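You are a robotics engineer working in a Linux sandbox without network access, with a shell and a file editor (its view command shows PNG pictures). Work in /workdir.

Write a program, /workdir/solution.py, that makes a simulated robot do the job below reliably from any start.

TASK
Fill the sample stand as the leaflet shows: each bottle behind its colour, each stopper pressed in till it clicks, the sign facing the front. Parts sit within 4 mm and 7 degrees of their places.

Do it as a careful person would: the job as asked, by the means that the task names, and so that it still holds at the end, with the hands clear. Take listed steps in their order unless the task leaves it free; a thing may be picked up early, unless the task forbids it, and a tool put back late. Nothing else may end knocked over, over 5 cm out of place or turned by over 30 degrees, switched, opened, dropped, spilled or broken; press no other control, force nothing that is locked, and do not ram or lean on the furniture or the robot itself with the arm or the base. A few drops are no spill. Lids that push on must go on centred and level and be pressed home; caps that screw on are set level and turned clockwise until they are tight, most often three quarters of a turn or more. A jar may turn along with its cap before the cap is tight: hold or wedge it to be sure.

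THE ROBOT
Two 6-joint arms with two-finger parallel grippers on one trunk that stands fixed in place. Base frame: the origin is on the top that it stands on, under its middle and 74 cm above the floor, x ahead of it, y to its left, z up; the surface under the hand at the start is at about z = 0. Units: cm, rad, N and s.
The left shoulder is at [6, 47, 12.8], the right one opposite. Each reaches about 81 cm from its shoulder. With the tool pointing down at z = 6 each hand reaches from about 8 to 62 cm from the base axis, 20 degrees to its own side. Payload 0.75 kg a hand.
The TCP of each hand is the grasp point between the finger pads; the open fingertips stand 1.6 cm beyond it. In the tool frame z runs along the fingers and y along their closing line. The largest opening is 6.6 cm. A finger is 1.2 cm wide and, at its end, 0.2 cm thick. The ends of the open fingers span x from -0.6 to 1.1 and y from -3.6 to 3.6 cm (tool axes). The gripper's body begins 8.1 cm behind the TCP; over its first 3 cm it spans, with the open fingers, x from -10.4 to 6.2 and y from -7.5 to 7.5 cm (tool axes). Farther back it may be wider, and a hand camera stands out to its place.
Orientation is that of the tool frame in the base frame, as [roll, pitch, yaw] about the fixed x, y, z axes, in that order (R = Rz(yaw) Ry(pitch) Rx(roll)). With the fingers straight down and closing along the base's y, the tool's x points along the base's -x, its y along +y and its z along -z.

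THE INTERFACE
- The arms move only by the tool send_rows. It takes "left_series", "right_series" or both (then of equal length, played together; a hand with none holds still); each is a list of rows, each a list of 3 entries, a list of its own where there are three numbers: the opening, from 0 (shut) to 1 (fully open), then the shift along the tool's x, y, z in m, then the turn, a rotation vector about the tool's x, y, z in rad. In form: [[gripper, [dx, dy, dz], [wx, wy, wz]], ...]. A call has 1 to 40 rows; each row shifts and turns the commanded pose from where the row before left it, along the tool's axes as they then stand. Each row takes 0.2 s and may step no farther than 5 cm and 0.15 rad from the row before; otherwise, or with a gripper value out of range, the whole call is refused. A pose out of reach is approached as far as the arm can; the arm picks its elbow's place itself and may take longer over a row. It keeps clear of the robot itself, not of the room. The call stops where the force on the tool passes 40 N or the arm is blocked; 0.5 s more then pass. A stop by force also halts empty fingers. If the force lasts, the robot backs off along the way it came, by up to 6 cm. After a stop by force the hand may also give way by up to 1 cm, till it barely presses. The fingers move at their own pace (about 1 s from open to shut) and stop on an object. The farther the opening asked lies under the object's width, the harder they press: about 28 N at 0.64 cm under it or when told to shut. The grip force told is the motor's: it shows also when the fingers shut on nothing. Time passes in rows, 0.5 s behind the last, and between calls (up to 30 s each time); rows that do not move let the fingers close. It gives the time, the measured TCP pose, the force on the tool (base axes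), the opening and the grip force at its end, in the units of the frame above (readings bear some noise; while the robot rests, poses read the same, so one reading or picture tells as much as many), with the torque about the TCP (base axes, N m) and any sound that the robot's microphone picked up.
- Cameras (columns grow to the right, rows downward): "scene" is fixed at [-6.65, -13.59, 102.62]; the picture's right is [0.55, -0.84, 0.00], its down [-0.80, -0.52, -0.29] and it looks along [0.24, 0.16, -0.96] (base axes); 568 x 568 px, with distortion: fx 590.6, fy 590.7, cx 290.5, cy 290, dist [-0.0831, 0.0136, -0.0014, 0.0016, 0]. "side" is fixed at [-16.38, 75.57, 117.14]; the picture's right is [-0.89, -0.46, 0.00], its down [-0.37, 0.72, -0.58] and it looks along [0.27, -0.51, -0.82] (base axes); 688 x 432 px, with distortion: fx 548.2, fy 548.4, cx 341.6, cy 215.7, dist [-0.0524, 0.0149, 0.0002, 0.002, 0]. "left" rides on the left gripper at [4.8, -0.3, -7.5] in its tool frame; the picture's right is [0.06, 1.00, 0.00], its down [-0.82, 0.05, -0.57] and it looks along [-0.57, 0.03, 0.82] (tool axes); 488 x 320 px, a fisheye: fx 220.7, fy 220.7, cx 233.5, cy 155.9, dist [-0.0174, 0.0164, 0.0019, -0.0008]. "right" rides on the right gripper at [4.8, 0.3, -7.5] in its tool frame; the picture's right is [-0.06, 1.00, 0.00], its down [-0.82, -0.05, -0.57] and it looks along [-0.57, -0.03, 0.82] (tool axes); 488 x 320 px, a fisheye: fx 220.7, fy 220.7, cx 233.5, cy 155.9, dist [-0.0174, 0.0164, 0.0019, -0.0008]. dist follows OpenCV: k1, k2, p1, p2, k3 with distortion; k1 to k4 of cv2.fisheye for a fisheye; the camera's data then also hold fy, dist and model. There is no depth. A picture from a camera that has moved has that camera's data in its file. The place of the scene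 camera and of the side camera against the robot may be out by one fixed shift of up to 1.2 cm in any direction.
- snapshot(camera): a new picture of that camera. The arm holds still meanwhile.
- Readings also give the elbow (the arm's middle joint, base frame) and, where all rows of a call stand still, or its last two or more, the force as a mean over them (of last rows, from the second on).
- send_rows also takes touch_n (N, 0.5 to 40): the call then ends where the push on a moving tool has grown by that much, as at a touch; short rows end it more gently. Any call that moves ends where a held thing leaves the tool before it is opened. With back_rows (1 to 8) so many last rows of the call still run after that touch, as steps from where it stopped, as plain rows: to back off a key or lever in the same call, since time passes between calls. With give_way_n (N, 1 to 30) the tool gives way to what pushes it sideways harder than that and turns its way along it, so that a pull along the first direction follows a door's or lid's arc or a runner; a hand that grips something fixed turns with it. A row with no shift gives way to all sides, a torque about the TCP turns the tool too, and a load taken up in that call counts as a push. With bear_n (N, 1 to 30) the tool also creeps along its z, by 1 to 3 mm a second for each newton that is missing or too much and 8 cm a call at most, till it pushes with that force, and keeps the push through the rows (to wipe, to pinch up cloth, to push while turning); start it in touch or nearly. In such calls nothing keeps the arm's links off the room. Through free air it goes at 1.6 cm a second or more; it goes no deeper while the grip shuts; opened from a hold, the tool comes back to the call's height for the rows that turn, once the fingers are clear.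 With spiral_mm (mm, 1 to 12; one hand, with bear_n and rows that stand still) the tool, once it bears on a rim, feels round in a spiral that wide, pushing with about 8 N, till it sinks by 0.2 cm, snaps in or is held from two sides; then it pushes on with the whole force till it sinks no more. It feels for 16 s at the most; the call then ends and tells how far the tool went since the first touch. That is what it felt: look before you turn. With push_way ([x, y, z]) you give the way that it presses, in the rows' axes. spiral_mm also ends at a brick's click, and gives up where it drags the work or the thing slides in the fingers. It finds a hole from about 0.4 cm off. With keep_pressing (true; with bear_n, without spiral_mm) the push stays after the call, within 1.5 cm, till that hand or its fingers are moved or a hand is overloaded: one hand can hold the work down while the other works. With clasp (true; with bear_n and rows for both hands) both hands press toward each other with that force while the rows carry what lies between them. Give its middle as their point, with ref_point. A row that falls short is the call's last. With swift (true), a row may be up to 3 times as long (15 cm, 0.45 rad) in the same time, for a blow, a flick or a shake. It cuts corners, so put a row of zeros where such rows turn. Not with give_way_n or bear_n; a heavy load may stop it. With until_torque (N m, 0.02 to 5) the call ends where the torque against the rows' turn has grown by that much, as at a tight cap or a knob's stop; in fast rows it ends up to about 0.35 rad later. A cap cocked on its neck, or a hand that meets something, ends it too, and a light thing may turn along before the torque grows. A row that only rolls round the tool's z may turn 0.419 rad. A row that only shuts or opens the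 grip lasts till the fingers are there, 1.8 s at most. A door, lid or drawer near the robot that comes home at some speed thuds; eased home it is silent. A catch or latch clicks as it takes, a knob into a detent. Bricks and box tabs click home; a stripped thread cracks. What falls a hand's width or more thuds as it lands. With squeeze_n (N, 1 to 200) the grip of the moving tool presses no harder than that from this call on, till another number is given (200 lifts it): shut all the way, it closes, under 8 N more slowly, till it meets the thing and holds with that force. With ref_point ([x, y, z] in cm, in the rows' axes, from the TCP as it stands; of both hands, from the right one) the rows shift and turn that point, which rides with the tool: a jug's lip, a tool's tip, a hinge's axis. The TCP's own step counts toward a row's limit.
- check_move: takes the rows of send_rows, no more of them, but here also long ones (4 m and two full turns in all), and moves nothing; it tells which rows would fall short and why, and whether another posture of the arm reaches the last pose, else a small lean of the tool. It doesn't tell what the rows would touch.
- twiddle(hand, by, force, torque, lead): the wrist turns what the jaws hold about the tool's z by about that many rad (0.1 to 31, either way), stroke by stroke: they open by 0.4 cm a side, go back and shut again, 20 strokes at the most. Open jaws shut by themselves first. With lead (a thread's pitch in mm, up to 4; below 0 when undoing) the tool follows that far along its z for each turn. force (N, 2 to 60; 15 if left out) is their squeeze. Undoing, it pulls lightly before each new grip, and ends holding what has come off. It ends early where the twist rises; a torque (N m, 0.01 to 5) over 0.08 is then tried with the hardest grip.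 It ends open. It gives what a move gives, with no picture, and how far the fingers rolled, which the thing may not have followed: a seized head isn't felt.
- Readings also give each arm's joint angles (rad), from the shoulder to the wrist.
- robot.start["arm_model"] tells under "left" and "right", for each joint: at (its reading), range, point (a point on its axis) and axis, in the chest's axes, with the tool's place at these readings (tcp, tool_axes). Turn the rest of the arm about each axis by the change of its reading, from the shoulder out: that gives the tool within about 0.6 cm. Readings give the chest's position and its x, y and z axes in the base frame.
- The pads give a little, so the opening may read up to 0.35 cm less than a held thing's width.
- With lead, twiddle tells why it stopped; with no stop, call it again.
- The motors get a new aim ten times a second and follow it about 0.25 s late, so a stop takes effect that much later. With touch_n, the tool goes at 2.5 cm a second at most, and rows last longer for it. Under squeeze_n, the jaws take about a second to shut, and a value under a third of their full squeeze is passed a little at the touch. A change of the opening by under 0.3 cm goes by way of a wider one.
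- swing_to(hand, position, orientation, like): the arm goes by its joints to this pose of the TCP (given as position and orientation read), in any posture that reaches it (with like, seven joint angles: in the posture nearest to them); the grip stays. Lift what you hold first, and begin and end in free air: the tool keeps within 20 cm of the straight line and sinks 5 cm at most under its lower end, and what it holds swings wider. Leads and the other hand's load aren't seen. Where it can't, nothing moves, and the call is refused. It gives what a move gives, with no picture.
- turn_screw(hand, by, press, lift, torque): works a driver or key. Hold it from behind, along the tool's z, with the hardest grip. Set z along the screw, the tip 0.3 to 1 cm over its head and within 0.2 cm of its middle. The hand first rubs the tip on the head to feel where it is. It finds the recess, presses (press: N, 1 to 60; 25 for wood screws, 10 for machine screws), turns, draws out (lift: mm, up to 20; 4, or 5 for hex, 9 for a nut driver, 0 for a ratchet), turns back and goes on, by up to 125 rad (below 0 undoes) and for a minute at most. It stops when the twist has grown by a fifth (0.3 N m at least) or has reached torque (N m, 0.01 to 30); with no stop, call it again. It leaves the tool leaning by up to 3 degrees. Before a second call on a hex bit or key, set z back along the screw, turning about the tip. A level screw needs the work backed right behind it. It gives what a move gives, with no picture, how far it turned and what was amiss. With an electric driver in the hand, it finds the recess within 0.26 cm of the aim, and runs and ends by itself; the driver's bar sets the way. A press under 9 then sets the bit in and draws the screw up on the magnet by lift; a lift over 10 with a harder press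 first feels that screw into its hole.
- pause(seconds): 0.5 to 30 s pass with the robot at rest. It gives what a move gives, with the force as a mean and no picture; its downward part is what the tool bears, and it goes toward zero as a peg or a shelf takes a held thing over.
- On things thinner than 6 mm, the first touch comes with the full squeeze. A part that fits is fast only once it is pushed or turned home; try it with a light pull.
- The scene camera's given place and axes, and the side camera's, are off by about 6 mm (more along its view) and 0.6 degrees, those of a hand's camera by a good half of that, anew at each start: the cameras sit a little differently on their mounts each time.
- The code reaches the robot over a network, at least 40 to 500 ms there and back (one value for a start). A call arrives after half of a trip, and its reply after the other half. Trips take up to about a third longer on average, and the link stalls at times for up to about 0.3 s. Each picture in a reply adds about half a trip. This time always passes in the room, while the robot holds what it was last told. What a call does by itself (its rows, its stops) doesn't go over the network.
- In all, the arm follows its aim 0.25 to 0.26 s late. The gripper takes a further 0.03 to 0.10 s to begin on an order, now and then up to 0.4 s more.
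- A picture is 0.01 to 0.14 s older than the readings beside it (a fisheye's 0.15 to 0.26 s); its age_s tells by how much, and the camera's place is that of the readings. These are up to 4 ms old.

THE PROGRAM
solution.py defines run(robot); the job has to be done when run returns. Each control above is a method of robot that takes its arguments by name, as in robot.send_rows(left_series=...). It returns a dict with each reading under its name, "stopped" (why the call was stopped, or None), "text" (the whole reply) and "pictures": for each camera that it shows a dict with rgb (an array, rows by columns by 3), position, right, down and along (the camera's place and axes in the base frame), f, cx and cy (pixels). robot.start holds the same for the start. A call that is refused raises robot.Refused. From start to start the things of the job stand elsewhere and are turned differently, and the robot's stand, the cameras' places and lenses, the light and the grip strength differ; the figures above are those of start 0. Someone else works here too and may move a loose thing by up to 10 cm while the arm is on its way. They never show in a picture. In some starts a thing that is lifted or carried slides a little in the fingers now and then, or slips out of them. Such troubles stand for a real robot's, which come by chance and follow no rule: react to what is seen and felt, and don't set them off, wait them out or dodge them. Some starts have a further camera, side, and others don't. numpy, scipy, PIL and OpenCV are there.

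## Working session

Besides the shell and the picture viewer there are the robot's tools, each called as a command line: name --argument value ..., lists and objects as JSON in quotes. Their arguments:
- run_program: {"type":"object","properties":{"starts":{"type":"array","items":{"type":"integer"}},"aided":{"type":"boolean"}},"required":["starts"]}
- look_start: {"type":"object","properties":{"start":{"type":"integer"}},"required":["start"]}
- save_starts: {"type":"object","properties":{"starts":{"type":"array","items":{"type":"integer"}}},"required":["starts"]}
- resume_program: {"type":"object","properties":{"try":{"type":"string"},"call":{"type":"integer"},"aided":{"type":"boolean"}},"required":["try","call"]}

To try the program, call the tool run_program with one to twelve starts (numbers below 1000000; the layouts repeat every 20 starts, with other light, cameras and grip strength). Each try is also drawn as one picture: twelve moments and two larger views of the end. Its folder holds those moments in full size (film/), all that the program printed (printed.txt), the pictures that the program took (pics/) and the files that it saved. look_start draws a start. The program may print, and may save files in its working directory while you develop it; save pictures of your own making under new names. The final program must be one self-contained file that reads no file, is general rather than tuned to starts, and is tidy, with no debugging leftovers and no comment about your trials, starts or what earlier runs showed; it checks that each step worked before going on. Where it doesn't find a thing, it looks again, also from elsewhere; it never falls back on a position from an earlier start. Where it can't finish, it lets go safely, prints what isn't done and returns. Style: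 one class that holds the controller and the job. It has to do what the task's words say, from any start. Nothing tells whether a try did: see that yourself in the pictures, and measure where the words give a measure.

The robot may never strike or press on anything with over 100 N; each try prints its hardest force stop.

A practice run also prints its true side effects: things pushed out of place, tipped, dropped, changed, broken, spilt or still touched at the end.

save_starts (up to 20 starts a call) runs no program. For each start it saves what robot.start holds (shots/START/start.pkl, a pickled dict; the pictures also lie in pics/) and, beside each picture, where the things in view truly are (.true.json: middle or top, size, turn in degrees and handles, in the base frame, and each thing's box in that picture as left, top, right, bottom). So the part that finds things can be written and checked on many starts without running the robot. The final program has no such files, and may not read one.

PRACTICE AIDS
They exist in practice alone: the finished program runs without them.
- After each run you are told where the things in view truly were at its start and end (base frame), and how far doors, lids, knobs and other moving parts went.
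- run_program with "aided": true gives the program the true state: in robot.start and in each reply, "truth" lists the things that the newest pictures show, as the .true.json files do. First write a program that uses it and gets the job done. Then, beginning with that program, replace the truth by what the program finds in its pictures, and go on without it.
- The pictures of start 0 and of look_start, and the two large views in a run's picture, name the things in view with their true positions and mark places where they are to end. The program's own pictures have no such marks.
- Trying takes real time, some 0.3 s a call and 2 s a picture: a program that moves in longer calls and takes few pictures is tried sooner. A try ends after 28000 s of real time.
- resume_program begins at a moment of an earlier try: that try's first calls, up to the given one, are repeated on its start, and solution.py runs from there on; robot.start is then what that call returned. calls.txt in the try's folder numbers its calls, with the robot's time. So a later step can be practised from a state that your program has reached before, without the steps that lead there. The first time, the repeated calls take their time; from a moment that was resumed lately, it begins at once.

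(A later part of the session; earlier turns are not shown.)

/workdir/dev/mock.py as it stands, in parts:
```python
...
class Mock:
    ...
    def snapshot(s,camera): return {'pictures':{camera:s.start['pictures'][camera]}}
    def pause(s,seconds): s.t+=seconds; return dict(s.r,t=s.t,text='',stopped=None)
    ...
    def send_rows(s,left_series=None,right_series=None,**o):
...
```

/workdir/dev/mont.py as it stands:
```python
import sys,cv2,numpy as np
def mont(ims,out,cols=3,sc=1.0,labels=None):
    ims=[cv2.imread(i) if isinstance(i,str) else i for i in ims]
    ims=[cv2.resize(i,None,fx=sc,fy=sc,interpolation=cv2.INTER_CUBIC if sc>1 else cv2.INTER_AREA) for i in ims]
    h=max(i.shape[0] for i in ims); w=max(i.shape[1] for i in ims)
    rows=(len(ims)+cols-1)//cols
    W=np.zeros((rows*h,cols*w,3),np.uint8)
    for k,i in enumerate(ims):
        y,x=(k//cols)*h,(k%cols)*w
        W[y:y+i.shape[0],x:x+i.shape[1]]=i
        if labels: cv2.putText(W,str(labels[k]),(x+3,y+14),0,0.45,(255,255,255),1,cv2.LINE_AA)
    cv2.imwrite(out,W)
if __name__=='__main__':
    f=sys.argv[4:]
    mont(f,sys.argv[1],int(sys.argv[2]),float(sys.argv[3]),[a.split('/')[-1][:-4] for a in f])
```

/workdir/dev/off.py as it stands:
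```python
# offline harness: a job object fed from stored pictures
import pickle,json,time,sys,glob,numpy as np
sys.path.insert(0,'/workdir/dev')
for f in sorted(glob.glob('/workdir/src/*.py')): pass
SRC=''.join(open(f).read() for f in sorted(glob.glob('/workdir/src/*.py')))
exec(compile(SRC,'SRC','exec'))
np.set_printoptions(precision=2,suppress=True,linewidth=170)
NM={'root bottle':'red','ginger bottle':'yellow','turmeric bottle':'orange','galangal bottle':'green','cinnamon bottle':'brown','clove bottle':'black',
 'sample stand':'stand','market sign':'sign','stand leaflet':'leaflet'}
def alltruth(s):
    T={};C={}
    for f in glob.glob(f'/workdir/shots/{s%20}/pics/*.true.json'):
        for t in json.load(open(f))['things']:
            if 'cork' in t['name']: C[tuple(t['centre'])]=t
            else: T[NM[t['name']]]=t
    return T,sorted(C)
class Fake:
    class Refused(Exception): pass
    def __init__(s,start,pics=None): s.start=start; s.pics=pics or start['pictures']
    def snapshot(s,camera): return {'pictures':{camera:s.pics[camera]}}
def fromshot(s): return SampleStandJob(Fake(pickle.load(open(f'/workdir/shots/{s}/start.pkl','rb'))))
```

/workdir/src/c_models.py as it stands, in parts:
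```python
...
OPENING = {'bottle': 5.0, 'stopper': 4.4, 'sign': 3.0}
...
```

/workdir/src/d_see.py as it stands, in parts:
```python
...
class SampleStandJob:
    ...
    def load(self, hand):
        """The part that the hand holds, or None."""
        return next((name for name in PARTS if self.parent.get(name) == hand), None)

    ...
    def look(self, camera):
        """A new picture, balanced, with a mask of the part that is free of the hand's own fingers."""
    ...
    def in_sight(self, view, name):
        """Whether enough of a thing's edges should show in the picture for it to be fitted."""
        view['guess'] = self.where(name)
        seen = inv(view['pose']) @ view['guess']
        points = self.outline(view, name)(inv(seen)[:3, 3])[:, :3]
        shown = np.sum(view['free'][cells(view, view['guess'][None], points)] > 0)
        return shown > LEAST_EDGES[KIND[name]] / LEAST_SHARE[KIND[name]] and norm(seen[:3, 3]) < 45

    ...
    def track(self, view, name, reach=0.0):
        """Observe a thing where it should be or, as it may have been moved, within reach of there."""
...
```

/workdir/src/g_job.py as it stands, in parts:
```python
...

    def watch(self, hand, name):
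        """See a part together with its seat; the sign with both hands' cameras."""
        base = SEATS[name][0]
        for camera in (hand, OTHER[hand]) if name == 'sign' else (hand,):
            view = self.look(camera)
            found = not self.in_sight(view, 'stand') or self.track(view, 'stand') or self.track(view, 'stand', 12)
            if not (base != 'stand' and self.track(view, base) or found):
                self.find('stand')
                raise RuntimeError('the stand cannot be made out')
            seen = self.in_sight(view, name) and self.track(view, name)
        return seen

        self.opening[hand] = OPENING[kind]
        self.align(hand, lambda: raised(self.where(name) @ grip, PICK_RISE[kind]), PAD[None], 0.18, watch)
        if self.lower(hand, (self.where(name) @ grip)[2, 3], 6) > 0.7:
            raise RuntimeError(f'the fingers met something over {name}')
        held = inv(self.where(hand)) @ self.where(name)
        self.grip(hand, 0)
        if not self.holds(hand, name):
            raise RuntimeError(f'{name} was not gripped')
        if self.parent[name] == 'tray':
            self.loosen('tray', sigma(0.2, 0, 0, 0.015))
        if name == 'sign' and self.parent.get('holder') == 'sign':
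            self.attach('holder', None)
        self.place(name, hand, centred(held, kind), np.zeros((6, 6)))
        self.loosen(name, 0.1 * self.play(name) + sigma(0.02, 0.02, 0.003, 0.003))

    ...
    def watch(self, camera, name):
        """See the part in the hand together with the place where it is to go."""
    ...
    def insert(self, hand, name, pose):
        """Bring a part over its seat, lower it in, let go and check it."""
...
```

```bash
cd /workdir && cat src/d_see.py; cat dev/wrap.py dev/ed.py; cat dev/build.sh; ls runs | tail -20; grep -n "def watch" -A12 runs/012_start25/solution.py | head -60
```

```text
# ------------------------------------------------------------------ the filter's make-up

# An arm's errors: joint offsets, shift of its base, sag of two joints, offsets that wander with the posture.
WANDER = np.array([0.002, 0.003, 0.003, 0.005, 0.005, 0.005])
ARM_SIGMA = np.r_[[0.008] * 3, [0.045] * 3, [0.8] * 3, 0.004, 0.004, WANDER]
EYE = {camera: camera + ' camera' for camera in ('scene', 'side') + HANDS}
SIZES = {**dict.fromkeys(HANDS, len(ARM_SIGMA)), **dict.fromkeys([*EYE.values(), *KIND], 6)}
STATES = sum(SIZES.values())
INDEX = {name: slice(end - SIZES[name], end) for name, end in zip(SIZES, np.cumsum(list(SIZES.values())))}
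PICTURE_NOISE = np.diag([0.04] * 3 + [0.001] * 3) ** 2
TABLE = (34, 0), (40, 70)       # middle and half size of the part that is searched
STEP = {'stand': 1.2, 'tray': 1.0, 'leaflet': 1.5, 'sign': 0.8, 'bottle': 0.6, 'stopper': 0.5}
RATING = {'stand': 0.3, 'tray': 0.45, 'leaflet': 0.4, 'sign': 0.15, 'bottle': 0.25, 'stopper': 0.3}


def sigma(level, height, tilt, yaw):
    """The covariance of a pose."""
    return np.diag([level, level, height, tilt, tilt, yaw]) ** 2


class SampleStandJob:
    """Sees the things, moves the arms and does the job."""

    def __init__(self, robot):
        self.robot, self.reply = robot, robot.start
        self.arm = {hand: np.zeros(len(ARM_SIGMA)) for hand in HANDS}
        self.spread = np.zeros((STATES, STATES))
        self.parent, self.local, self.gain, self.shoulder = {}, {}, {}, {}
        for hand in HANDS:
            self.spread[INDEX[hand], INDEX[hand]] = np.diag(ARM_SIGMA ** 2)
            self.shoulder[hand] = np.add(self.reply['chest position'], self.reply['arm_model'][hand]['point'][1])
        for camera, picture in self.reply['pictures'].items():
            if camera in HANDS:
                mount = inv(self.reading(camera)) @ camera_pose(picture)
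                self.place(EYE[camera], camera, mount, sigma(0.3, 0.3, 0.004, 0.004))
            else:
                self.place(EYE[camera], None, camera_pose(picture), sigma(1.0, 1.4, 0.012, 0.012))
        self.opening = dict.fromkeys(HANDS, FULL_OPENING)
        self.calibrated, self.shunned, self.clicked = set(), [], False

    # -------------------------------------------------------------- where things are

    def reading(self, hand):
        axes = Rotation.from_euler('xyz', self.reply[hand + '_orientation']).as_matrix()
        return frame(self.reply[hand + '_position'], axes)

    def joints(self, hand):
        return np.delete(self.reply[hand + '_joint angles'], 2)

    def width(self, hand):
        return self.reply[hand + '_width']

    def accept(self, reply):
        """Take new readings; the farther the joints have gone, the more their offsets have wandered."""
        before = {hand: self.joints(hand) for hand in HANDS}
        self.reply = reply
        self.clicked = self.clicked or 'snap' in reply.get('heard', '')
        for hand in HANDS:
            kept = np.exp(-norm(self.joints(hand) - before[hand]) / 0.8)
            part = slice(INDEX[hand].stop - 6, INDEX[hand].stop)
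            self.arm[hand][-6:] *= kept
            self.spread[part] *= kept
            self.spread[:, part] *= kept
            self.spread[part, part] += (1 - kept ** 2) * np.diag(WANDER ** 2)

    @staticmethod
    def joint_error(q, arm):
        forearm = np.sin(q[1] + q[2])
        return arm[:6] + arm[11:] + (0, arm[9] * (np.sin(q[1] + 0.2) + forearm), arm[10] * forearm, 0, 0, 0)

    def true_tool(self, hand, arm):
        """The pose of the tool, if the arm has these errors."""
        q = self.joints(hand)
        change = forward(hand, q + self.joint_error(q, arm))[0] @ inv(forward(hand, q)[0])
        return frame(self.shoulder[hand] + arm[6:9]) @ change @ frame(-self.shoulder[hand]) @ self.reading(hand)

    def joints_for(self, hand, pose):
        q = backward(hand, frame(-self.shoulder[hand] - self.arm[hand][6:9]) @ pose)
        return q - self.joint_error(q, self.arm[hand])

    def reading_for(self, hand, pose):
        return frame(self.shoulder[hand]) @ forward(hand, self.joints_for(hand, pose))[0]

    def where(self, name):
        """The pose of a hand's tool, a camera or a thing; each rides on its parent, None being the room."""
        if name is None:
            return np.eye(4)
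        if name in HANDS:
            return self.true_tool(name, self.arm[name])
        return self.where(self.parent[name]) @ self.local[name]

    def slope(self, name):
        """How that pose changes, in its own frame, with the filter's state."""
        slope = np.zeros((6, STATES))
        if name in HANDS:
            back, nudges = inv(self.where(name)), 1e-4 * np.eye(len(ARM_SIGMA))
            changes = [untwist(back @ self.true_tool(name, self.arm[name] + nudge)) for nudge in nudges]
            slope[:, INDEX[name]] = 1e4 * np.transpose(changes)
        elif name is not None:
            slope = adjoint(inv(self.local[name])) @ self.slope(self.parent[name])
            slope[:, INDEX[name]] += np.eye(6)
        return slope

    def relation(self, base, name):
        """The pose of one thing in the frame of another, and its slope."""
        pose = inv(self.where(base)) @ self.where(name)
        return pose, self.slope(name) - adjoint(inv(pose)) @ self.slope(base)

    def place(self, name, parent, pose, spread):
        """Know a thing anew."""
        self.parent[name], self.local[name] = parent, pose
        self.spread[INDEX[name]] = self.spread[:, INDEX[name]] = 0
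        self.loosen(name, spread)

    def loosen(self, name, spread):
        self.spread[INDEX[name], INDEX[name]] += spread

    def attach(self, name, parent):
        """Let a thing ride on another from now on."""
        change = np.eye(STATES)
        self.local[name], change[INDEX[name]] = self.relation(parent, name)
        self.parent[name] = parent
        self.spread = change @ self.spread @ change.T

    def forget(self, name):
        for child in [child for child, parent in self.parent.items() if parent == name]:
            self.forget(child)
        self.parent.pop(name, None)
        self.local.pop(name, None)

    def load(self, hand):
        """The part that the hand holds, or None."""
        return next((name for name in PARTS if self.parent.get(name) == hand), None)

    def solids(self, *left_out):
        """The solids of all things that are known, but for the named ones and what rides on them."""
        def counts(name):
            return name is None or name in HANDS or (name not in left_out and counts(self.parent[name]))
        return [solid for name in KIND if name in self.local and counts(name)
                for solid in moved(self.where(name), SOLIDS[KIND[name]])]

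    def limb(self, hand, pose=None):
        """The solids of an arm as it stands, or with its tool at the pose."""
        q = self.joints(hand) if pose is None else self.joints_for(hand, pose)
        pose = self.where(hand) if pose is None else pose
        shoulder = self.shoulder[hand] + self.arm[hand][6:9]
        elbow, wrist = shoulder + forward(hand, q)[1:]
        return moved(pose, GRIPPER + fingers(self.width(hand))) + [
            rod(shoulder, elbow, 4), rod(elbow, wrist, 3.5), rod(wrist, apply(pose, -14 * Z), 3.5)]

    def body(self, base=ARM_BASE + BASE_GUARD):
        return [TRUNK] + [solid for hand in HANDS for solid in moved(flat(*self.shoulder[hand][:2]), base)]

    # -------------------------------------------------------------- seeing

    def look(self, camera):
        """A new picture, balanced, with a mask of the part that is free of the hand's own fingers."""
        view = dict(self.robot.snapshot(camera=camera)['pictures'][camera], camera=camera, likeness={})
        gain = table_gain(view['rgb'])
        if gain is not None:
            self.gain[camera] = gain
        view['image'] = cv2.GaussianBlur((view['rgb'] * self.gain.get(camera, 1.0)).astype(np.float32), (0, 0), 0.7)
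        view['tint'] = tint(view['image'])
        view['lens'] = np.zeros(view['rgb'].shape[:2], np.uint8)
        view['lens'][2:-2, 2:-2] = 255
        view['free'] = view['lens'].copy()
        if camera in HANDS:
            rows, columns = np.indices(view['lens'].shape)
            view['free'][np.hypot(columns - view['cx'], rows - view['cy']) > 1.08 * view['f']] = 0
            for side in (-1, 1):
                lines = apply(inv(self.local[EYE[camera]]), finger_lines(self.width(camera), side))
                (tip, corner), (_, root), (_, knuckle) = project(view, lines)
                outside = view['cx'] + side * 300
                shape = np.int32([tip, corner, root, (root[0], 400), (outside, 400), (outside, knuckle[1] - 18),
                                  knuckle + (side * 15, -6), knuckle])
                cv2.fillPoly(view['free'], [shape], 0)
                cv2.polylines(view['free'], [shape], True, 0, 7)
        view['pose'] = self.where(EYE[camera])
        return view

    def screens(self, view, name):
        """The solids that may hide a thing in the picture."""
        arms = [solid for hand in HANDS if hand != view['camera'] for solid in self.limb(hand)]
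        others = [solid for other in KIND if other in self.local and other != name
                  for solid in moved(self.where(other), SOLIDS[KIND[other]])]
        return others + arms + self.body(ARM_BASE)

    def search(self, view, name, centre, reach, attitudes):
        """The rating and the pose at which the picture best shows a thing, within reach of the centre."""
        kind, eye, screens = KIND[name], view['pose'][:3, 3], self.screens(view, name)
        step = min(STEP[kind], np.min(reach) / 4)
        poses = scatter(square(centre, reach, step), attitudes)
        core = cells(view, poses, [CORE[kind]])
        poses = poses[((view['free'][core] > 0) & (likeness(view, 'table')[core] < 0.6))[:, 0]]
        if len(poses):
            core = apply(poses, [CORE[kind]])[:, 0]
            poses = poses[~blocked(eye, core, screens) & (distance(core, self.solids(name)) > 0.2)]
        if not len(poses):
            return 0.0, None
        for share in (0.5, 0.25, 0.12, 0):
            ratings = rate(view, MARKS[name], facing(poses, eye) if kind in ROUND else poses)
            best = poses[np.argsort(-ratings)[:20]]
            poses = jostle(best, share * step, share * np.array([0] if kind in ROUND else [-0.1, 0, 0.1]))
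        return ratings.max(), best[0]

    def play(self, name):
        """The covariance of the ways in which a thing may have been moved without notice."""
        parent = self.parent[name]
        if parent in HANDS:
            change = adjoint(inv(self.local[name]) @ frame(PAD))
            return change @ np.diag([0.4, 0.03, 0.5, 0.006, 0.1, 0.006]) ** 2 @ change.T
        if parent == 'stand' or parent in BOTTLES:
            return sigma(0.2, 0.6, 0.04, 0.01)
        change = adjoint(frame(axes=self.where(name)[:3, :3].T))
        return change @ sigma(0.8, 0.02, 0.002, 0.06) @ change.T

    def outline(self, view, name):
        """A function that gives the edges of a thing which nothing hides from the eye."""
        screens = self.screens(view, name)

        def visible(eye):
            model = OUTLINES[name](eye)
            return model[~blocked(eye, model[:, :3], moved(inv(view['guess']), screens))]
        return visible

    def in_sight(self, view, name):
        """Whether enough of a thing's edges should show in the picture for it to be fitted."""
        view['guess'] = self.where(name)
        seen = inv(view['pose']) @ view['guess']
        points = self.outline(view, name)(inv(seen)[:3, 3])[:, :3]
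        shown = np.sum(view['free'][cells(view, view['guess'][None], points)] > 0)
        return shown > LEAST_EDGES[KIND[name]] / LEAST_SHARE[KIND[name]] and norm(seen[:3, 3]) < 45

    def learn(self, view, name, outline, fitted):
        """Update the filter from the edges of a thing that were found at the fitted pose."""
        while True:
            seen, slope = self.relation(EYE[view['camera']], name)
            depth = np.r_[apply(inv(seen), (0, 0, 0)) - 7 * Z, 0, 0, 0] * (0.025 if name == 'sign' else 0)
            spread = slope @ self.spread @ slope.T + PICTURE_NOISE + np.outer(depth, depth)
            _, _, fitted, left = fit_edges(view, seen, spread, outline, (2, 2), fitted)
            gain = self.spread @ slope.T @ inv(spread)
            news = untwist(inv(seen) @ fitted)
            change = gain @ news
            for hand in HANDS:
                self.arm[hand] += change[INDEX[hand]]
            for other in self.local:
                self.local[other] = self.local[other] @ twist(change[INDEX[other]])
            if max(abs(change[INDEX[hand]][:6]).max() for hand in HANDS) < 0.02:
                break
        self.spread = self.spread - gain @ (spread - left) @ gain.T
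        self.spread = (self.spread + self.spread.T) / 2
        view['pose'] = self.where(EYE[view['camera']])

    def observe(self, view, name, guesses):
        """Fit a thing's edges, starting from each guess of its pose, and learn from the best fit."""
        seen, slope = self.relation(EYE[view['camera']], name)
        spread, play = slope @ self.spread @ slope.T + PICTURE_NOISE, self.play(name)
        outline, best = self.outline(view, name), (0, 0.0)
        for guess in guesses:
            view['guess'], start = guess, inv(view['pose']) @ guess
            widest = np.clip(0.6 * view['f'] / norm(apply(start, CORE[KIND[name]])), 4, 12)
            fit = fit_edges(view, start, spread + play, outline, np.geomspace(widest, 2, 6), start)
            best = max(best, fit, key=lambda fit: fit[0] * fit[1])
        if best[0] < LEAST_EDGES[KIND[name]] or best[1] < LEAST_SHARE[KIND[name]]:
            return False
        view['guess'], news = view['pose'] @ best[2], untwist(inv(seen) @ best[2])
        if news @ np.linalg.solve(spread + best[3], news) > 25:
            self.loosen(name, play * max(1, news @ np.linalg.solve(spread + play, news)))
        self.learn(view, name, outline, best[2])
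        return True

    def observe_fingers(self, view):
        """Learn from the fingers' edges how the camera sits on the hand."""
        hand, bare = view['camera'], dict(view, free=view['lens'])
        model = finger_outline(self.width(hand))
        seen, slope = self.relation(EYE[hand], hand)
        good, share, fitted, _ = fit_edges(bare, seen, slope @ self.spread @ slope.T + PICTURE_NOISE,
                                           lambda eye: model, (24, 24, 16, 12, 8, 5, 3, 2), seen)
        if good < 50 or share < 0.6:
            return False
        self.learn(bare, hand, lambda eye: model, fitted)
        return True

    def track(self, view, name, reach=0.0):
        """Observe a thing where it should be or, as it may have been moved, within reach of there."""
        pose, kind = self.where(name), KIND[name]
        guesses = [pose]
        if reach:
            turns = [0] if kind in ROUND else np.arange(-1, 1.01, 0.1) * min(0.1 * reach, 1)
            attitudes = [frame(pose[2, 3] * Z, turn(angle * Z) @ pose[:3, :3]) for angle in turns]
            rating, found = self.search(view, name, pose[:3, 3], reach, attitudes)
            guesses += [found] if rating > RATING[kind] else []
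        return self.observe(view, name, guesses)

    def track_tray(self, view):
        """Follow the tray, and the stoppers in it, if it has been moved."""
        pose = self.where('tray')
        attitudes = [flat(0, 0, yaw_of(pose) + angle) for angle in np.arange(-1, 1.01, 0.125)]
        rating, found = self.search(view, 'tray', pose[:3, 3], 12, attitudes)
        if rating > max(RATING['tray'], rate(view, MARKS['tray'], pose[None])[0] + 0.15):
            self.place('tray', None, found, sigma(0.5, 0.02, 0.002, 0.04))

    def discover(self, view, names):
        """Search the whole picture for things whose place isn't known; the surest are taken first."""
        names = list(names)
        while names:
            found = {name: self.search(view, name, *TABLE, RESTS[KIND[name]]) for name in names}
            name = max(names, key=lambda name: found[name][0])
            names.remove(name)
            rating, pose = found[name]
            if rating < RATING[KIND[name]]:
                continue
            self.place(name, None, pose, sigma(1.0, 0.02, 0.002, 0.05))
            if name in OUTLINES and not self.observe(view, name, [pose]):
                self.forget(name)
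            elif name == 'sign':
                self.check_face(view)



# ---------------- dev wrapper
import pickle, traceback, time, copy
NM={'root bottle':'red','ginger bottle':'yellow','turmeric bottle':'orange','galangal bottle':'green','cinnamon bottle':'brown','clove bottle':'black',
 'sample stand':'stand','market sign':'sign','stand leaflet':'leaflet'}
MID={'bottle':4.1,'stopper':1.3,'sign':7.25,'stand':2.0,'leaflet':13.3}
def fmt(x): return str(np.round(x,2).tolist()).replace(', ',' ') if isinstance(x,(np.ndarray,float,np.floating,list)) else str(x)
class Recorder:
    def __init__(s,robot):
        s._r=robot; s.start=robot.start; s.Refused=robot.Refused; s.log=[('start',{},robot.start)]; s.out=open('out.txt','w'); s.truth=robot.start.get('truth',[]); s.states={}; s.pic=0
    def __getattr__(s,name):
        def call(**k):
            r=getattr(s._r,name)(**k); s.log.append((name,k,r))
            if name=='snapshot': s.truth=r.get('truth',[]); s.pic=len(s.log)-1
            else:
                ex=[l for l in r['text'].split('\n') if not l.startswith(('left_','right_','chest','t:','left joints','right joints'))]
                if ex: print(f'     [{len(s.log)-1}]',' | '.join(l.split('; the commanded')[0].replace('the force on the tool changed by as much as was asked','touch') for l in ex)[:330],file=s.out)
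            return r
        return call
    def say(s,*a): print(f'[{len(s.log)-1}]',*[fmt(x) for x in a],file=s.out,flush=True)
    def close(s):
        s.out.close(); pickle.dump((s.log,s.states),open('log.pkl','wb'))
_fit=fit_edges; LAST={}
def fit_edges(*a):
    r=_fit(*a)
    if len(a[4])>2: LAST.setdefault('f',[]).append(r[:2])
    return r
class Dev(SampleStandJob):
    troubles=0
    def say(s,*a): s.robot.say(*a)
    def note(s,t): s.troubles+=1; s.say('TROUBLE',t)
    def mid(s,n): return apply(s.where(n),MID[KIND[n]]*Z)
    def true(s,n):
        if n not in s.local or KIND[n] not in MID: return None
        L=[t for t in s.robot.truth if NM.get(t['name'])==n or (KIND[n]=='stopper' and 'cork' in t['name'])]
        return min(L,key=lambda t:norm(t['centre']-s.mid(n))) if L else None
    def err(s,n):
        t=s.true(n)
        if t is None: return ''
        o=' err '+fmt(s.mid(n)-t['centre'])+f' tilt {np.degrees(tilt_of(s.where(n))):.1f}/{t["tilt"]}'
        if KIND[n] not in ROUND: o+=f' dyaw {np.degrees(wrap(yaw_of(s.where(n))-np.radians(t["yaw"]))):.1f}'
        return o
    def look(s,c):
        v=super().look(c); s.keep(); return v
    def keep(s):
        s.robot.states[s.robot.pic]=copy.deepcopy({k:(v.astype(np.float32) if k=='spread' else v) for k,v in s.__dict__.items() if k!='robot'})
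    def observe(s,v,n,g):
        LAST['f']=[]; before=s.mid(n); sp=np.trace(s.spread[INDEX[n],INDEX[n]]); s.loose=False
        r=super().observe(v,n,g)
        s.say('   ',v['camera'][0],n,'ok' if r else 'FAIL',' '.join(f'{a}/{b:.2f}' for a,b in LAST['f']),f'd={norm(s.mid(n)-before):.2f}','MOVED' if s.loose else '',s.err(n)); return r
    def loosen(s,n,sp): s.loose=True; super().loosen(n,sp)
    def observe_fingers(s,v):
        LAST['f']=[]; r=super().observe_fingers(v); s.say('    fingers',r,' '.join(f'{a}/{b:.2f}' for a,b in LAST['f'])); return r
    def search(s,v,n,c,reach,att):
        r=super().search(v,n,c,reach,att)
        if np.min(reach)>3 and (n not in BOTTLES or np.min(reach)<20): s.say('      search',n,f'{r[0]:.2f}',None if r[1] is None else np.r_[r[1][:2,3],np.degrees(yaw_of(r[1]))])
        return r
    def lower(s,h,z,*f):
        n=s.load(h)
        if n and SEATS[n][0] in s.local and norm(s.seat(n)[:2,3]-s.where(n)[:2,3])<2:
            b=SEATS[n][0]; t,tb=s.true(n),s.true(b)
            if t and tb:
                R=s.where('stand')[:3,:3]; e=(s.mid(n)-t['centre'])-(s.mid(b)-tb['centre'])
                s.say('  OVER',n,'est miss',(s.where(n)[:3,3]-s.seat(n)[:3,3])@R,'rel err',e@R)
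        r=super().lower(h,z,*f); s.say('  lowered',h,f'{r:.2f}','F',s.reply[h+'_wrist_force']); return r
    def settle(s,h,g,tip,tol):
        n=len(s.robot.log); super().settle(h,g,tip,tol); s.say('  settled in',len(s.robot.log)-n,apply(s.where(h),tip)-apply(g,tip))
def _logged(name):
    def f(s,*a):
        s.say(name.upper(),*[(x if isinstance(x,str) else np.r_[x[:3,3],yaw_of(x),tilt_of(-x)]) for x in a if isinstance(x,str) or getattr(x,'shape',0)==(4,4) and name!='release'],f't={s.reply["t"]}')
        return getattr(SampleStandJob,name)(s,*a)
    return f
for _n in ('find','fetch','grasp','deliver','insert','set_down','hand_over','release','recover','send_observer'): setattr(Dev,_n,_logged(_n))
def run(robot):
    r=Recorder(robot); j=Dev(r); t0=time.time()
    try: exp(j) if 'exp' in globals() else j.run()
    except Exception: r.say(traceback.format_exc()); print(traceback.format_exc()[-400:])
    print('troubles',j.troubles,'pics',len(r.states),'calls',len(r.log),'real',int(time.time()-t0),'cpu',int(time.process_time()))
    r.close()
import glob
def sub(old,new,count=1):
    hits=[f for f in glob.glob('/workdir/src/*.py') if old in open(f).read()]
    assert len(hits)==1,(hits,old[:60])
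    s=open(hits[0]).read(); assert count==0 or s.count(old)==count,(s.count(old),old[:60])
    open(hits[0],'w').write(s.replace(old,new))
def method(name,new):
    """replace a whole method/function"""
    import re
    for f in glob.glob('/workdir/src/*.py'):
        s=open(f).read(); m=re.search(r'^( *)(@staticmethod\n *)?def '+name+r'\(',s,re.M)
        if m:
            ind=len(m[1]); e=re.search(r'\n\n+(?= {0,%d}\S)|\n*\Z'%ind,s[m.end():]); 
            open(f,'w').write(s[:m.start()]+new.strip('\n')+s[m.end()+e.start():]); return
    raise KeyError(name)
#!/bin/bash
# dev/build.sh [dev [extra files]]
cd /workdir
if [ "$1" = dev ]; then shift; cat src/*.py dev/wrap.py "$@" > solution.py; else cat src/*.py > solution.py; fi
python -m py_compile solution.py && wc -l solution.py
006_start2
007_start2
008_start11
009_start0
010_start0
010_start1
010_start2
010_start7
011_start20
011_start21
011_start22
011_start25
011_start27
011_start33
012_start20
012_start21
012_start22
012_start25
012_start27
013_start20
1382:        def watch():
1383-            view = self.look(hand)
1384-            if self.in_sight(view, name) and not self.track(view, name, 0 if name == 'sign' else 1.5):
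1385-                raise RuntimeError(f'{name} is not under the fingers')
1386-
1387-        self.opening[hand] = OPENING[kind]
1388-        self.align(hand, lambda: raised(self.where(name) @ grip, PICK_RISE[kind]), PAD[None], 0.18, watch)
1389-        if self.lower(hand, (self.where(name) @ grip)[2, 3], 6) > 0.7:
1390-            raise RuntimeError(f'the fingers met something over {name}')
1391-        held = inv(self.where(hand)) @ self.where(name)
1392-        self.grip(hand, 0)
1393-        if not self.holds(hand, name):
1394-            raise RuntimeError(f'{name} was not gripped')
--
1429:    def watch(self, camera, name):
1430-        """See the part in the hand together with the place where it is to go."""
1431-        view, base = self.look(camera), SEATS[name][0]
1432-        if self.in_sight(view, 'stand') and not (self.track(view, 'stand') or self.track(view, 'stand', 12)):
1433-            self.find('stand')
1434-            raise RuntimeError('the stand is not where it was')
1435-        if base != 'stand':
1436-            self.track(view, base)
1437-        if not self.track(view, name):
1438-            raise RuntimeError(f'{name} cannot be made out in the hand')
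1439-
1440-    def insert(self, hand, name, pose, camera):
1441-        """Bring a part over its seat, lower it in, let go and check it."""
```

```bash
cd /workdir && cat > /tmp/e4.py <<'EOF'
exec(open('/workdir/dev/ed.py').read())
s=open('/workdir/src/g_job.py').read()
a=s.index("    def watch(self, hand, name):"); b=s.index("        self.opening[hand] = OPENING[kind]")
new_watch=s[a:b]
s=s[:a]+'''        def check():
            view = self.look(hand)
            if self.in_sight(view, name) and not self.track(view, name, 0 if name == 'sign' else 1.5):
                raise RuntimeError(f'{name} is not under the fingers')

'''+s[b:]
s=s.replace("PAD[None], 0.18, watch)","PAD[None], 0.18, check)")
a=s.index("    def watch(self, camera, name):"); b=s.index("    def insert(")
s=s[:a]+new_watch+s[b:]
open('/workdir/src/g_job.py','w').write(s)
EOF
python /tmp/e4.py && cat dev/mock.py && time python dev/mock.py 18,0
```

```text
# kinematic mock: mock.py layouts [key=value..]; perfect arm, vision replaced by truth
import os; os.environ['OMP_NUM_THREADS']=os.environ['OPENBLAS_NUM_THREADS']='1'
exec(open('/workdir/dev/off.py').read())
exec(open('/workdir/dev/wrap.py').read())
OPT=dict(a.split('=') for a in sys.argv[2:])
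class Mock:
    class Refused(Exception): pass
    def __init__(s,L,seed=0):
        s.start=pickle.load(open(f'/workdir/shots/{L}/start.pkl','rb')); s.r={k:v for k,v in s.start.items() if k not in('pictures','truth')}
        T,C=alltruth(L); s.T={}; s.rng=np.random.default_rng(seed+L); s.events=[]
        for n,t in T.items(): s.T[n]=flat(*t['centre'][:2],np.radians(t['yaw']),0.45 if n=='sign' else 0)
        s.T.setdefault('leaflet',flat(70,0,-np.pi/2))
        s.T['tray']=flat(s.T['sign'][0,3]-14,s.T['sign'][1,3],np.pi/2)
        for n,p in zip(STOPPERS,TRAY_SEATS): s.T[n]=s.T['tray']@frame(p)
        s.pose={h:frame(s.r[h+'_position'],Rotation.from_euler('xyz',s.r[h+'_orientation']).as_matrix()) for h in HANDS}
        s.sh={h:np.add(s.r['chest position'],s.r['arm_model'][h]['point'][1]) for h in HANDS}; s.held={}; s.worst={}; s.t=0
    def snapshot(s,camera): return {'pictures':{camera:s.start['pictures'][camera]}}
    def pause(s,seconds): s.t+=seconds; return dict(s.r,t=s.t,text='',stopped=None)
    def floor(s,n):
        p=s.T[n]
        if tilt_of(p)>0.5: return 0,False
        for b in (BOTTLES if n in STOPPERS else ['stand']):
            q=s.T[b]@SEATS[n][1]
            if norm(q[:2,3]-p[:2,3])<0.4: return q[2,3],n in STOPPERS
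        return 0,False
    def send_rows(s,left_series=None,right_series=None,**o):
        h='left' if left_series else 'right'; rows=left_series or right_series; assert 1<=len(rows)<=40; text=''; stop=None; heard=''
        for g,d,w in rows:
            assert norm(d)<=0.0501 and norm(w)<=0.1501 and 0<=g<=1; s.t+=0.2
            new=s.pose[h]@twist(np.r_[np.array(d)*100,w]); q=backward(h,frame(-s.sh[h])@new)
            if norm(forward(h,q)[0][:3,3]+s.sh[h]-new[:3,3])>0.5 or min((q-JOINT_MIN).min(),(JOINT_MAX-q).min())<-0.15: text='short by'; break
            s.pose[h]=new; s.r[h+'_joint angles']=np.insert(q,2,0).tolist()
            if h in s.held and g*6.6>s.r[h+'_width']: s.letgo(h)
            if h in s.held:
                n,loc=s.held[h]; s.T[n]=new@loc; z,click=s.floor(n)
                if 'touch_n' in o and s.T[n][2,3]<z+0.05 and tilt_of(s.T[n])<0.5:
                    s.pose[h]=raised(new,z-s.T[n][2,3]); s.T[n]=s.pose[h]@loc; stop='touch'; text='as much as was asked'; heard='snap' if click else ''; break
                if s.T[n][2,3]>5 and norm(d)>0.02 and s.rng.random()<float(OPT.get('drop',0)) and n!='sign' and len(s.events)<3: s.drop(h)
            else:
                s.r[h+'_width']=g*6.6
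                if g==0:
                    for n in PARTS:
                        p=apply(inv(s.T[n]),apply(new,PAD)); k=KIND[n]
                        if (abs(p[1])<0.5 and abs(p[0])<10 and 1<p[2]<14.5) if n=='sign' else (norm(p[:2])<1 and 0<p[2]<(8 if k=='bottle' else 2.7) and (k!='bottle' or p[2]<7)):
                            s.held[h]=(n,inv(new)@s.T[n]); s.r[h+'_width']=np.mean(WIDTH[k]); break
            skip=[s.held[k][0] for k in s.held]
            for n in s.T:
                if n in skip: continue
                gap=distance(apply(new,hand_points(s.r[h+'_width'])[0]),moved(s.T[n],SOLIDS[KIND[n]])).min()
                if gap<-0.05 and g>0: s.worst[n]=min(s.worst.get(n,0),round(gap,2))
        s.t+=0.7; s.r[h+'_position']=s.pose[h][:3,3].tolist(); s.r[h+'_orientation']=Rotation.from_matrix(s.pose[h][:3,:3]).as_euler('xyz').tolist()
        return dict(s.r,t=round(s.t),text=text,stopped=stop,heard=heard)
    def letgo(s,h): del s.held[h]
    def drop(s,h):
        n=s.held.pop(h)[0]; s.r[h+'_width']=0.0
        while True:
            xy=s.T[n][:2,3]+s.rng.normal(0,8,2)
            if distance(np.r_[xy,1][None],[x for m in s.T if m!=n for x in moved(s.T[m],SOLIDS[KIND[m]])]+[TRUNK]).min()>4.5: break
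        s.T[n]=flat(*xy,s.rng.uniform(0,6.28))@LYING[KIND[n]]; s.events.append((n,xy.round()))
class M(Dev):
    def keep(s): pass
    def world(s): return s.robot._r
    def visible(s,v,n):
        p=s.world().T[n]; c=cells(v,p[None],[CORE[KIND[n]]]); return v['free'][c][0,0]>0 and not blocked(v['pose'][:3,3],apply(p,[CORE[KIND[n]]]),s.screens(v,n))[0]
    def search(s,v,n,c,reach,att):
        p=s.world().T[n]
        return (0.8,p) if np.all(abs(p[:2,3]-np.array(c)[:2])<=reach) and (s.visible(v,n) or KIND[n] in('stand','leaflet','tray')) else (0,None)
    def observe(s,v,n,g):
        p=s.world().T[n]
        if min(norm(x[:3,3]-p[:3,3]) for x in g)>1.2: return False
        s.local[n]=inv(s.where(s.parent[n]))@p; return True
    def observe_fingers(s,v): return True
    def check_face(s,v): pass
    def check_colour(s,v,n): pass
    def track_tray(s,v): pass
for L in map(int,sys.argv[1].split(',')):
    os.makedirs(f'/tmp/mock/{L}',exist_ok=True); os.chdir(f'/tmp/mock/{L}'); w=Mock(L,int(OPT.get('seed',0))); r=Recorder(w); j=M(r); t0=time.time()
    print(L,end=' ')
    try: j.run()
    except Exception: print(traceback.format_exc()[-700:])
    r.out.close(); print('   troubles',j.troubles,'t',int(w.t),'cpu',int(time.time()-t0),w.worst,w.events,flush=True)
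18 sign could not be seated: the left hand finds no free way
not done: sign
   troubles 11 t 570 cpu 50 {} []
0 the stand is filled
   troubles 1 t 618 cpu 41 {} []
real	1m32.682s
user	1m32.494s
sys	0m0.108s
```

```bash
cd /workdir && grep -n "TROUBLE" -B8 /tmp/mock/0/out.txt | head -30; grep -n "FETCH sign" -A30 /tmp/mock/18/out.txt | head -50
```

```text
322-     [269] 
323-     [270] 
324-[270]   settled in 1 [0.0 -0.0 -0.0]
325-     [273] as much as was asked
326-[273]   lowered right 0.00 F [-0.2 -0.3 -0.7]
327-[273] RELEASE right sign stand t=543
328-     [274] 
329-     [275] 
330:[277] TROUBLE sign is not in its place
307:[256] FETCH sign t=506
308-     [257] 
309-     [258] 
310-[259] GRASP right sign [42.0 -24.81 13.77 -1.57 0.45] t=519
311-     [260] 
312-     [261] 
313-[261]   settled in 1 [-0.0 -0.0 0.0]
314-     [263] 
315-[263]   lowered right -0.00 F [0.6 0.3 0.2]
316-     [264] 
317-     [265] 
318-[265] DELIVER right sign t=531
319-     [266] 
320-[266] SEND_OBSERVER right [22.35 6.27 15.37 1.55 0.45] [22.39 8.46 2.05 1.55 3.14] t=538
321-[266] TROUBLE the left hand finds no free way
322-[266] RECOVER t=538
323-     [267] 
324-[267] DELIVER right sign t=539
325-     [268] 
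326-[268] SEND_OBSERVER right [22.35 6.27 15.37 1.55 0.45] [22.39 8.46 2.05 1.55 3.14] t=540
327-[268] TROUBLE the left hand finds no free way
328-[268] RECOVER t=540
329-     [269] 
330-[269] DELIVER right sign t=542
331-     [270] 
332-[270] SEND_OBSERVER right [22.35 6.27 15.37 1.55 0.45] [22.39 8.46 2.05 1.55 3.14] t=543
333-[270] TROUBLE the left hand finds no free way
334-[270] RECOVER t=543
335-     [271] 
336-[271] DELIVER right sign t=544
337-     [272] 
```

View /workdir/shots/18/pics/000_scene.png

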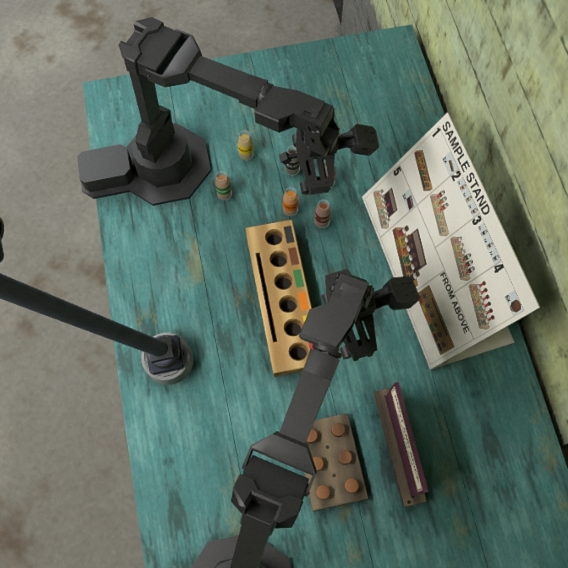

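```bash
cd /workdir && grep -n "FETCH sign" -A90 runs/012_start25/out.txt | cut -c1-220; ls runs/012_start25; tail -5 runs/012_start25/calls.txt
```

```text
322:[326] FETCH sign t=733.5
323-[330]     r sign ok 72/0.79 71/0.78 d=0.01   err [0.47 -2.18 0.0] tilt 0.0/0 dyaw -0.2
324-[330] GRASP right sign [47.45 -30.74 13.63 -1.57 0.3] t=756.8
325-[333]   settled in 2 [-0.04 -0.09 0.2] bias [-0.1 0.16 0.16 0.02 -0.0 0.0]
326-[336]   lowered right -0.11 F [1.0 0.9 2.4]
327-[338] DELIVER right sign t=781.5
328-[338] HAND_OVER right t=781.5
329-[340] SEND_OBSERVER right [23.35 -12.8 27.06 -1.05 0.31] [20.0 -7.0 14.0 -1.05 3.14] t=795.4
330-[342]     l sign ok 102/0.84 d=0.18   err [0.47 -2.18 -0.05] tilt 0.3/0 dyaw 0.5
331-[342] GRASP left sign [17.81 -3.79 28.24 -1.04 0.65] t=803.3
332-[345]   settled in 2 [0.0 -0.01 -0.09] bias [0.18 -0.01 -0.42 0.01 0.0 0.0]
333-[346]     l sign ok 67/0.86 d=0.09   err [0.6 -2.19 -0.01] tilt 0.7/0 dyaw 0.4
334-[348]   lowered left -0.23 F [0.0 -5.5 1.6]
335-[352] DELIVER left sign t=830.1
336-[353] SEND_OBSERVER left [25.08 8.49 15.11 -0.07 0.64] [29.47 8.16 2.05 -0.07 3.14] t=833.1
337-[355]     r stand ok 206/0.93 d=0.05   err [0.64 -2.19 0.01] tilt 0.1/0 dyaw 0.1
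338-[355]     r sign ok 81/0.99 d=0.29   err [0.61 -2.09 0.01] tilt 2.9/3 dyaw 0.4
339-[355] INSERT left sign [25.08 8.49 15.11 -0.07 0.64] right t=840.3
340-[358]   settled in 2 [0.01 -0.04 -0.08] bias [0.26 0.0 0.36 -0.01 -0.02 0.0]
341-[359]     r stand ok 195/0.92 d=0.01   err [0.62 -2.21 0.01] tilt 0.1/0 dyaw 0.1
342-[359]     r sign ok 46/0.81 d=0.20   err [0.58 -2.07 -0.12] tilt 0.3/0 dyaw 0.1
343-[359]   OVER sign est miss [-0.03 0.0 2.68] rel err [-0.05 0.13 -0.13]
344-[360]   lowered left -0.19 F [-1.3 -0.8 2.5]
345-[360] RELEASE left sign stand t=850.8
346-[363]     r stand ok 190/0.93 d=0.02   err [0.6 -2.2 0.01] tilt 0.1/0 dyaw 0.1
calls.txt
film
film.png
log.pkl
out.txt
pics
printed.txt
solution.py
361 852.3 s send_rows
362 855.1 s send_rows
363 855.4 s snapshot
364 864.5 s send_rows
365 871.1 s send_rows
```

```bash
cd /workdir && cat dev/rp.py dev/off.py; grep -n "sign" runs/01[01]_*/out.txt | grep -E "RELEASE|OVER|TROUBLE" | head -30
```

```text
# replay: rp.py RUN  n:name[,name] ...   draws edge fits into v/a.png
exec(open('/workdir/dev/off.py').read())
from mont import mont
_L={}
def load(run):
    if run not in _L: _L.clear(); _L[run]=pickle.load(open(glob.glob(f'/workdir/runs/{run}*/log.pkl')[0],'rb'))
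    return _L[run]
def restore(run,n):
    import copy
    log,states=load(run); j=SampleStandJob(Fake(log[0][2],log[n][2]['pictures']))
    j.__dict__.update(copy.deepcopy(states[n])); j.spread=j.spread.astype(float)
    v=j.look(log[n][1]['camera']); v['truth']=log[n][2].get('truth',[]); return j,v
def draw(j,v,names,sc=3,crop=None):
    im=cv2.resize(np.clip(v['image']*1.15,0,255).astype(np.uint8)[...,::-1],None,fx=sc,fy=sc,interpolation=cv2.INTER_CUBIC); P=[]
    for n in names:
        v['guess']=j.where(n); seen=inv(v['pose'])@v['guess']; m=j.outline(v,n)(inv(seen)[:3,3])
        if not len(m): continue
        vis,found,tg,nr=seek_edges(v,seen,m,2); p=project(v,apply(seen,m[:,:3])); good=found&(abs(np.sum((p-tg)*nr,1))<1); P.append(p[vis])
        for a,b,c in zip(p,vis,good):
            if b: cv2.circle(im,tuple(np.int32((a+.5)*sc)),1,(0,255,0) if c else (0,0,255),-1)
    if crop and P:
        c=np.int32(P[-1].mean(0)*sc); h=crop*sc; x=max(c[0]-h,0); y=max(c[1]-h,0); im=im[y:y+2*h,x:x+2*h]
    return im
if __name__=='__main__':
    ims=[];lab=[]; sc=int(sys.argv[2]); crop=int(sys.argv[3]) or None
    for a in sys.argv[4:]:
        run=sys.argv[1]
        if '/' in a: run,a=a.split('/')
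        n,names=a.split(':'); names=[x.replace('c','stopper ') if x[0]=='c' else x for x in names.split(',') if x]
        j,v=restore(run,int(n))
        for x in names:
            if x in j.local: print(n,x,j.track(v,x,0 if j.parent[x] else 2))
        ims.append(draw(j,v,[x for x in names if x in j.local],sc,crop)); lab.append(a)
    mont(ims,'/workdir/v/a.png',max(1,1500//ims[0].shape[1]),1.0,lab)
# offline harness: a job object fed from stored pictures
import pickle,json,time,sys,glob,numpy as np
sys.path.insert(0,'/workdir/dev')
for f in sorted(glob.glob('/workdir/src/*.py')): pass
SRC=''.join(open(f).read() for f in sorted(glob.glob('/workdir/src/*.py')))
exec(compile(SRC,'SRC','exec'))
np.set_printoptions(precision=2,suppress=True,linewidth=170)
NM={'root bottle':'red','ginger bottle':'yellow','turmeric bottle':'orange','galangal bottle':'green','cinnamon bottle':'brown','clove bottle':'black',
 'sample stand':'stand','market sign':'sign','stand leaflet':'leaflet'}
def alltruth(s):
    T={};C={}
    for f in glob.glob(f'/workdir/shots/{s%20}/pics/*.true.json'):
        for t in json.load(open(f))['things']:
            if 'cork' in t['name']: C[tuple(t['centre'])]=t
            else: T[NM[t['name']]]=t
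    return T,sorted(C)
class Fake:
    class Refused(Exception): pass
    def __init__(s,start,pics=None): s.start=start; s.pics=pics or start['pictures']
    def snapshot(s,camera): return {'pictures':{camera:s.pics[camera]}}
def fromshot(s): return SampleStandJob(Fake(pickle.load(open(f'/workdir/shots/{s}/start.pkl','rb'))))
```

```bash
cd /workdir && python - <<'EOF'
import pickle,numpy as np
log,st=pickle.load(open('runs/012_start25/log.pkl','rb'))
for i in range(357,len(log)):
    n,k,r=log[i]
    if n=='snapshot':
        print(i,n,[(t['centre'],t['tilt'],t['yaw']) for t in r['truth'] if 'sign' in t['name'] or 'sample' in t['name']])
    else:
        h=[x for x in k if 'series' in x][0]; H=h.split('_')[0]
        print(i,n,h,len(k[h]),k[h][0][0],r[H+'_position'],r[H+'_orientation'],r[H+'_width'],r[H+'_wrist_force'],r[H+'_moment'],r.get('heard'))
EOF
cat > solution.py <<'EOF'
import numpy as np
def run(robot):
    def show(tag):
        r=robot.snapshot(camera='right')
        print(tag,[(t['centre'],t['tilt'],t['yaw']) for t in r['truth'] if 'sign' in t['name'] or 'sample' in t['name']])
    show('held')
    for g in (0.16,0.25,0.45):
        r=robot.send_rows(left_series=[[g,[0,0,0],[0,0,0]]]*2)
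        print(r['left_position'],r['left_width']); show(f'open {g}')
    from scipy.spatial.transform import Rotation
    R=Rotation.from_euler('xyz',r['left_orientation']).as_matrix()
    for k in range(4):
        r=robot.send_rows(left_series=[[0.45,(R.T@[0,0,0.005]).tolist(),[0,0,0]]]*3)
        print(r['left_position'],r['left_width']); show(f'lift {k}')
EOF
```

```text
357 send_rows left_series 7 0.0 [23.66, 10.76, 18.57] [-3.067, 0.646, 3.128] 0.73 [1.1, 0.3, 0.7] [0.06, 0.11, -0.03] None
358 send_rows left_series 7 0.0 [23.63, 10.56, 17.59] [-3.086, 0.646, 3.114] 0.73 [0.0, -0.4, 0.9] [0.06, 0.11, -0.02] None
359 snapshot [([28.6, 6.7, 2.0], 0, -4.0), ([28.9, 10.2, 12.1], 0, -4.0)]
360 send_rows left_series 9 0.0 [23.69, 10.5, 14.67] [-3.089, 0.649, 3.108] 0.73 [-1.3, -0.8, 2.5] [0.15, 0.02, 0.11] None
361 send_rows left_series 2 0.4545454545454546 [23.8, 10.52, 14.67] [-3.091, 0.656, 3.11] 3.04 [0.0, 1.1, 1.1] [0.0, 0.07, -0.09] None
362 send_rows left_series 10 0.4545454545454546 [23.76, 10.62, 20.64] [-3.122, 0.649, 3.095] 3.04 [0.4, 0.2, -2.2] [-0.03, -0.06, -0.02] None
363 snapshot [([28.6, 6.7, 2.0], 0, -4.0), ([29.0, 10.7, 9.2], 4, -4.0)]
364 send_rows left_series 40 1.0 [22.82, 66.62, 27.65] [-3.065, 0.01, -2.335] 6.6 [2.3, 2.1, 2.7] [0.01, 0.03, 0.04] None
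365 send_rows right_series 29 1.0 [22.67, -62.1, 27.83] [-3.141, -0.052, 2.316] 6.6 [2.4, -0.8, 1.6] [-0.07, -0.02, 0.07] None
```

resume_program --try "012_start25" --call 360 --aided true

```text
start 25: the program ran to its end; ended at 865 s after 15 calls; force stops 0; side effects: none; picture: runs/014_start25/film.png
truly, at the start (base frame, cm): sample stand middle [28.6, 6.7, 2.0], turned -4.0 degrees; root bottle middle [40.0, 55.5, 4.1], turned 34.0 degrees; ginger bottle middle [28.9, 53.3, 4.1], turned -16.0 degrees; turmeric bottle middle [36.9, 28.5, 4.1], turned -28.0 degrees; galangal bottle middle [20.3, 41.3, 4.1], turned 31.0 degrees; cinnamon bottle middle [19.7, 28.6, 4.1], turned -6.0 degrees; clove bottle middle [52.5, 36.3, 4.1], turned 13.0 degrees; market sign middle [47.0, -22.0, 7.7], turned -90.0 degrees; cork stopper middle [30.2, -16.5, 2.0], turned -90.0 degrees; cork stopper middle [35.8, -16.5, 2.0], turned -90.0 degrees; cork stopper middle [30.2, -22.0, 2.0], turned -90.0 degrees; cork stopper middle [35.8, -22.0, 2.0], turned -90.0 degrees; cork stopper middle [30.2, -27.5, 2.0], turned -90.0 degrees; cork stopper middle [35.8, -27.5, 2.0], turned -90.0 degrees; stand leaflet middle [64.6, 5.5, 13.3], turned -86.0 degrees
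truly, at the end (base frame, cm): sample stand middle [28.6, 6.7, 2.0], turned -4.0 degrees; root bottle middle [15.6, 7.0, 5.5], turned -68.0 degrees; ginger bottle middle [20.9, 6.7, 5.5], turned -53.0 degrees; turmeric bottle middle [26.1, 6.3, 5.5], turned -12.0 degrees; galangal bottle middle [31.2, 5.8, 5.5], turned 27.0 degrees; cinnamon bottle middle [36.4, 5.6, 5.5], turned 36.0 degrees; clove bottle middle [41.6, 5.1, 5.5], turned 26.0 degrees; market sign middle [29.0, 10.2, 9.3], turned -4.0 degrees; cork stopper middle [41.6, 5.1, 9.8], turned -33.0 degrees; cork stopper middle [36.4, 5.6, 9.8], turned -141.0 degrees; cork stopper middle [31.2, 5.8, 9.8], turned -109.0 degrees; cork stopper middle [26.1, 6.3, 9.8], turned -110.0 degrees; cork stopper middle [20.9, 6.7, 9.8], turned -110.0 degrees; cork stopper middle [15.6, 7.0, 9.8], turned -36.0 degrees; stand leaflet middle [64.6, 5.5, 13.3], turned -86.0 degrees
held [([28.6, 6.7, 2.0], 0, -4.0), ([29.0, 10.2, 9.3], 0, -4.0)]
[23.76, 10.41, 14.7] 1.04
open 0.16 [([28.6, 6.7, 2.0], 0, -4.0), ([29.0, 10.2, 9.3], 0, -4.0)]
[23.76, 10.55, 14.6] 1.64
open 0.25 [([28.6, 6.7, 2.0], 0, -4.0), ([29.0, 10.2, 9.3], 0, -4.0)]
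[23.74, 10.5, 14.58] 2.94
open 0.45 [([28.6, 6.7, 2.0], 0, -4.0), ([29.0, 10.2, 9.3], 0, -4.0)]
[23.69, 10.78, 15.03] 2.94
lift 0 [([28.6, 6.7, 2.0], 0, -4.0), ([29.0, 10.2, 9.3], 0, -4.0)]
[23.66, 10.7, 16.5] 2.94
lift 1 [([28.6, 6.7, 2.0], 0, -4.0), ([29.0, 10.2, 9.3], 0, -4.0)]
[23.53, 10.72, 17.96] 2.94
lift 2 [([28.6, 6.7, 2.0], 0, -4.0), ([29.0, 10.2, 9.3], 0, -4.0)]
[23.52, 10.71, 19.4] 2.94
lift 3 [([28.6, 6.7, 2.0], 0, -4.0), ([29.0, 10.2, 9.3], 0, -4.0)]
```

```bash
cd /workdir && python - <<'EOF'
import pickle,numpy as np
log,st=pickle.load(open('runs/012_start25/log.pkl','rb'))
rows=log[362][1]['left_series']
open('solution.py','w').write(f'''
def run(robot):
    def show(tag):
        r=robot.snapshot(camera='right')
        print(tag,[(t['centre'],t['tilt'],t['yaw']) for t in r['truth'] if 'sign' in t['name']])
    r=robot.send_rows(left_series=[[0.4545,[0,0,0],[0,0,0]]]*2); show('open')
    r=robot.pause(seconds=2); show('wait')
    rows={rows!r}
    for part in (rows[:2],rows[2:4],rows[4:]):
        r=robot.send_rows(left_series=part); print(r['left_position']); show('lift')
''')
print(np.round([r[1] for r in rows],4))
EOF
```

```text
[[-0.0036 -0.0014 -0.0035]
 [-0.0036 -0.0014 -0.0035]
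 [-0.0051 -0.0002 -0.0069]
 [-0.0051 -0.0002 -0.0069]
 [-0.0051 -0.0002 -0.0069]
 [-0.0051 -0.0002 -0.0069]
 [-0.0051 -0.0002 -0.0069]
 [-0.0051 -0.0002 -0.0069]
 [-0.0051 -0.0002 -0.0069]
 [ 0.      0.      0.    ]]
```

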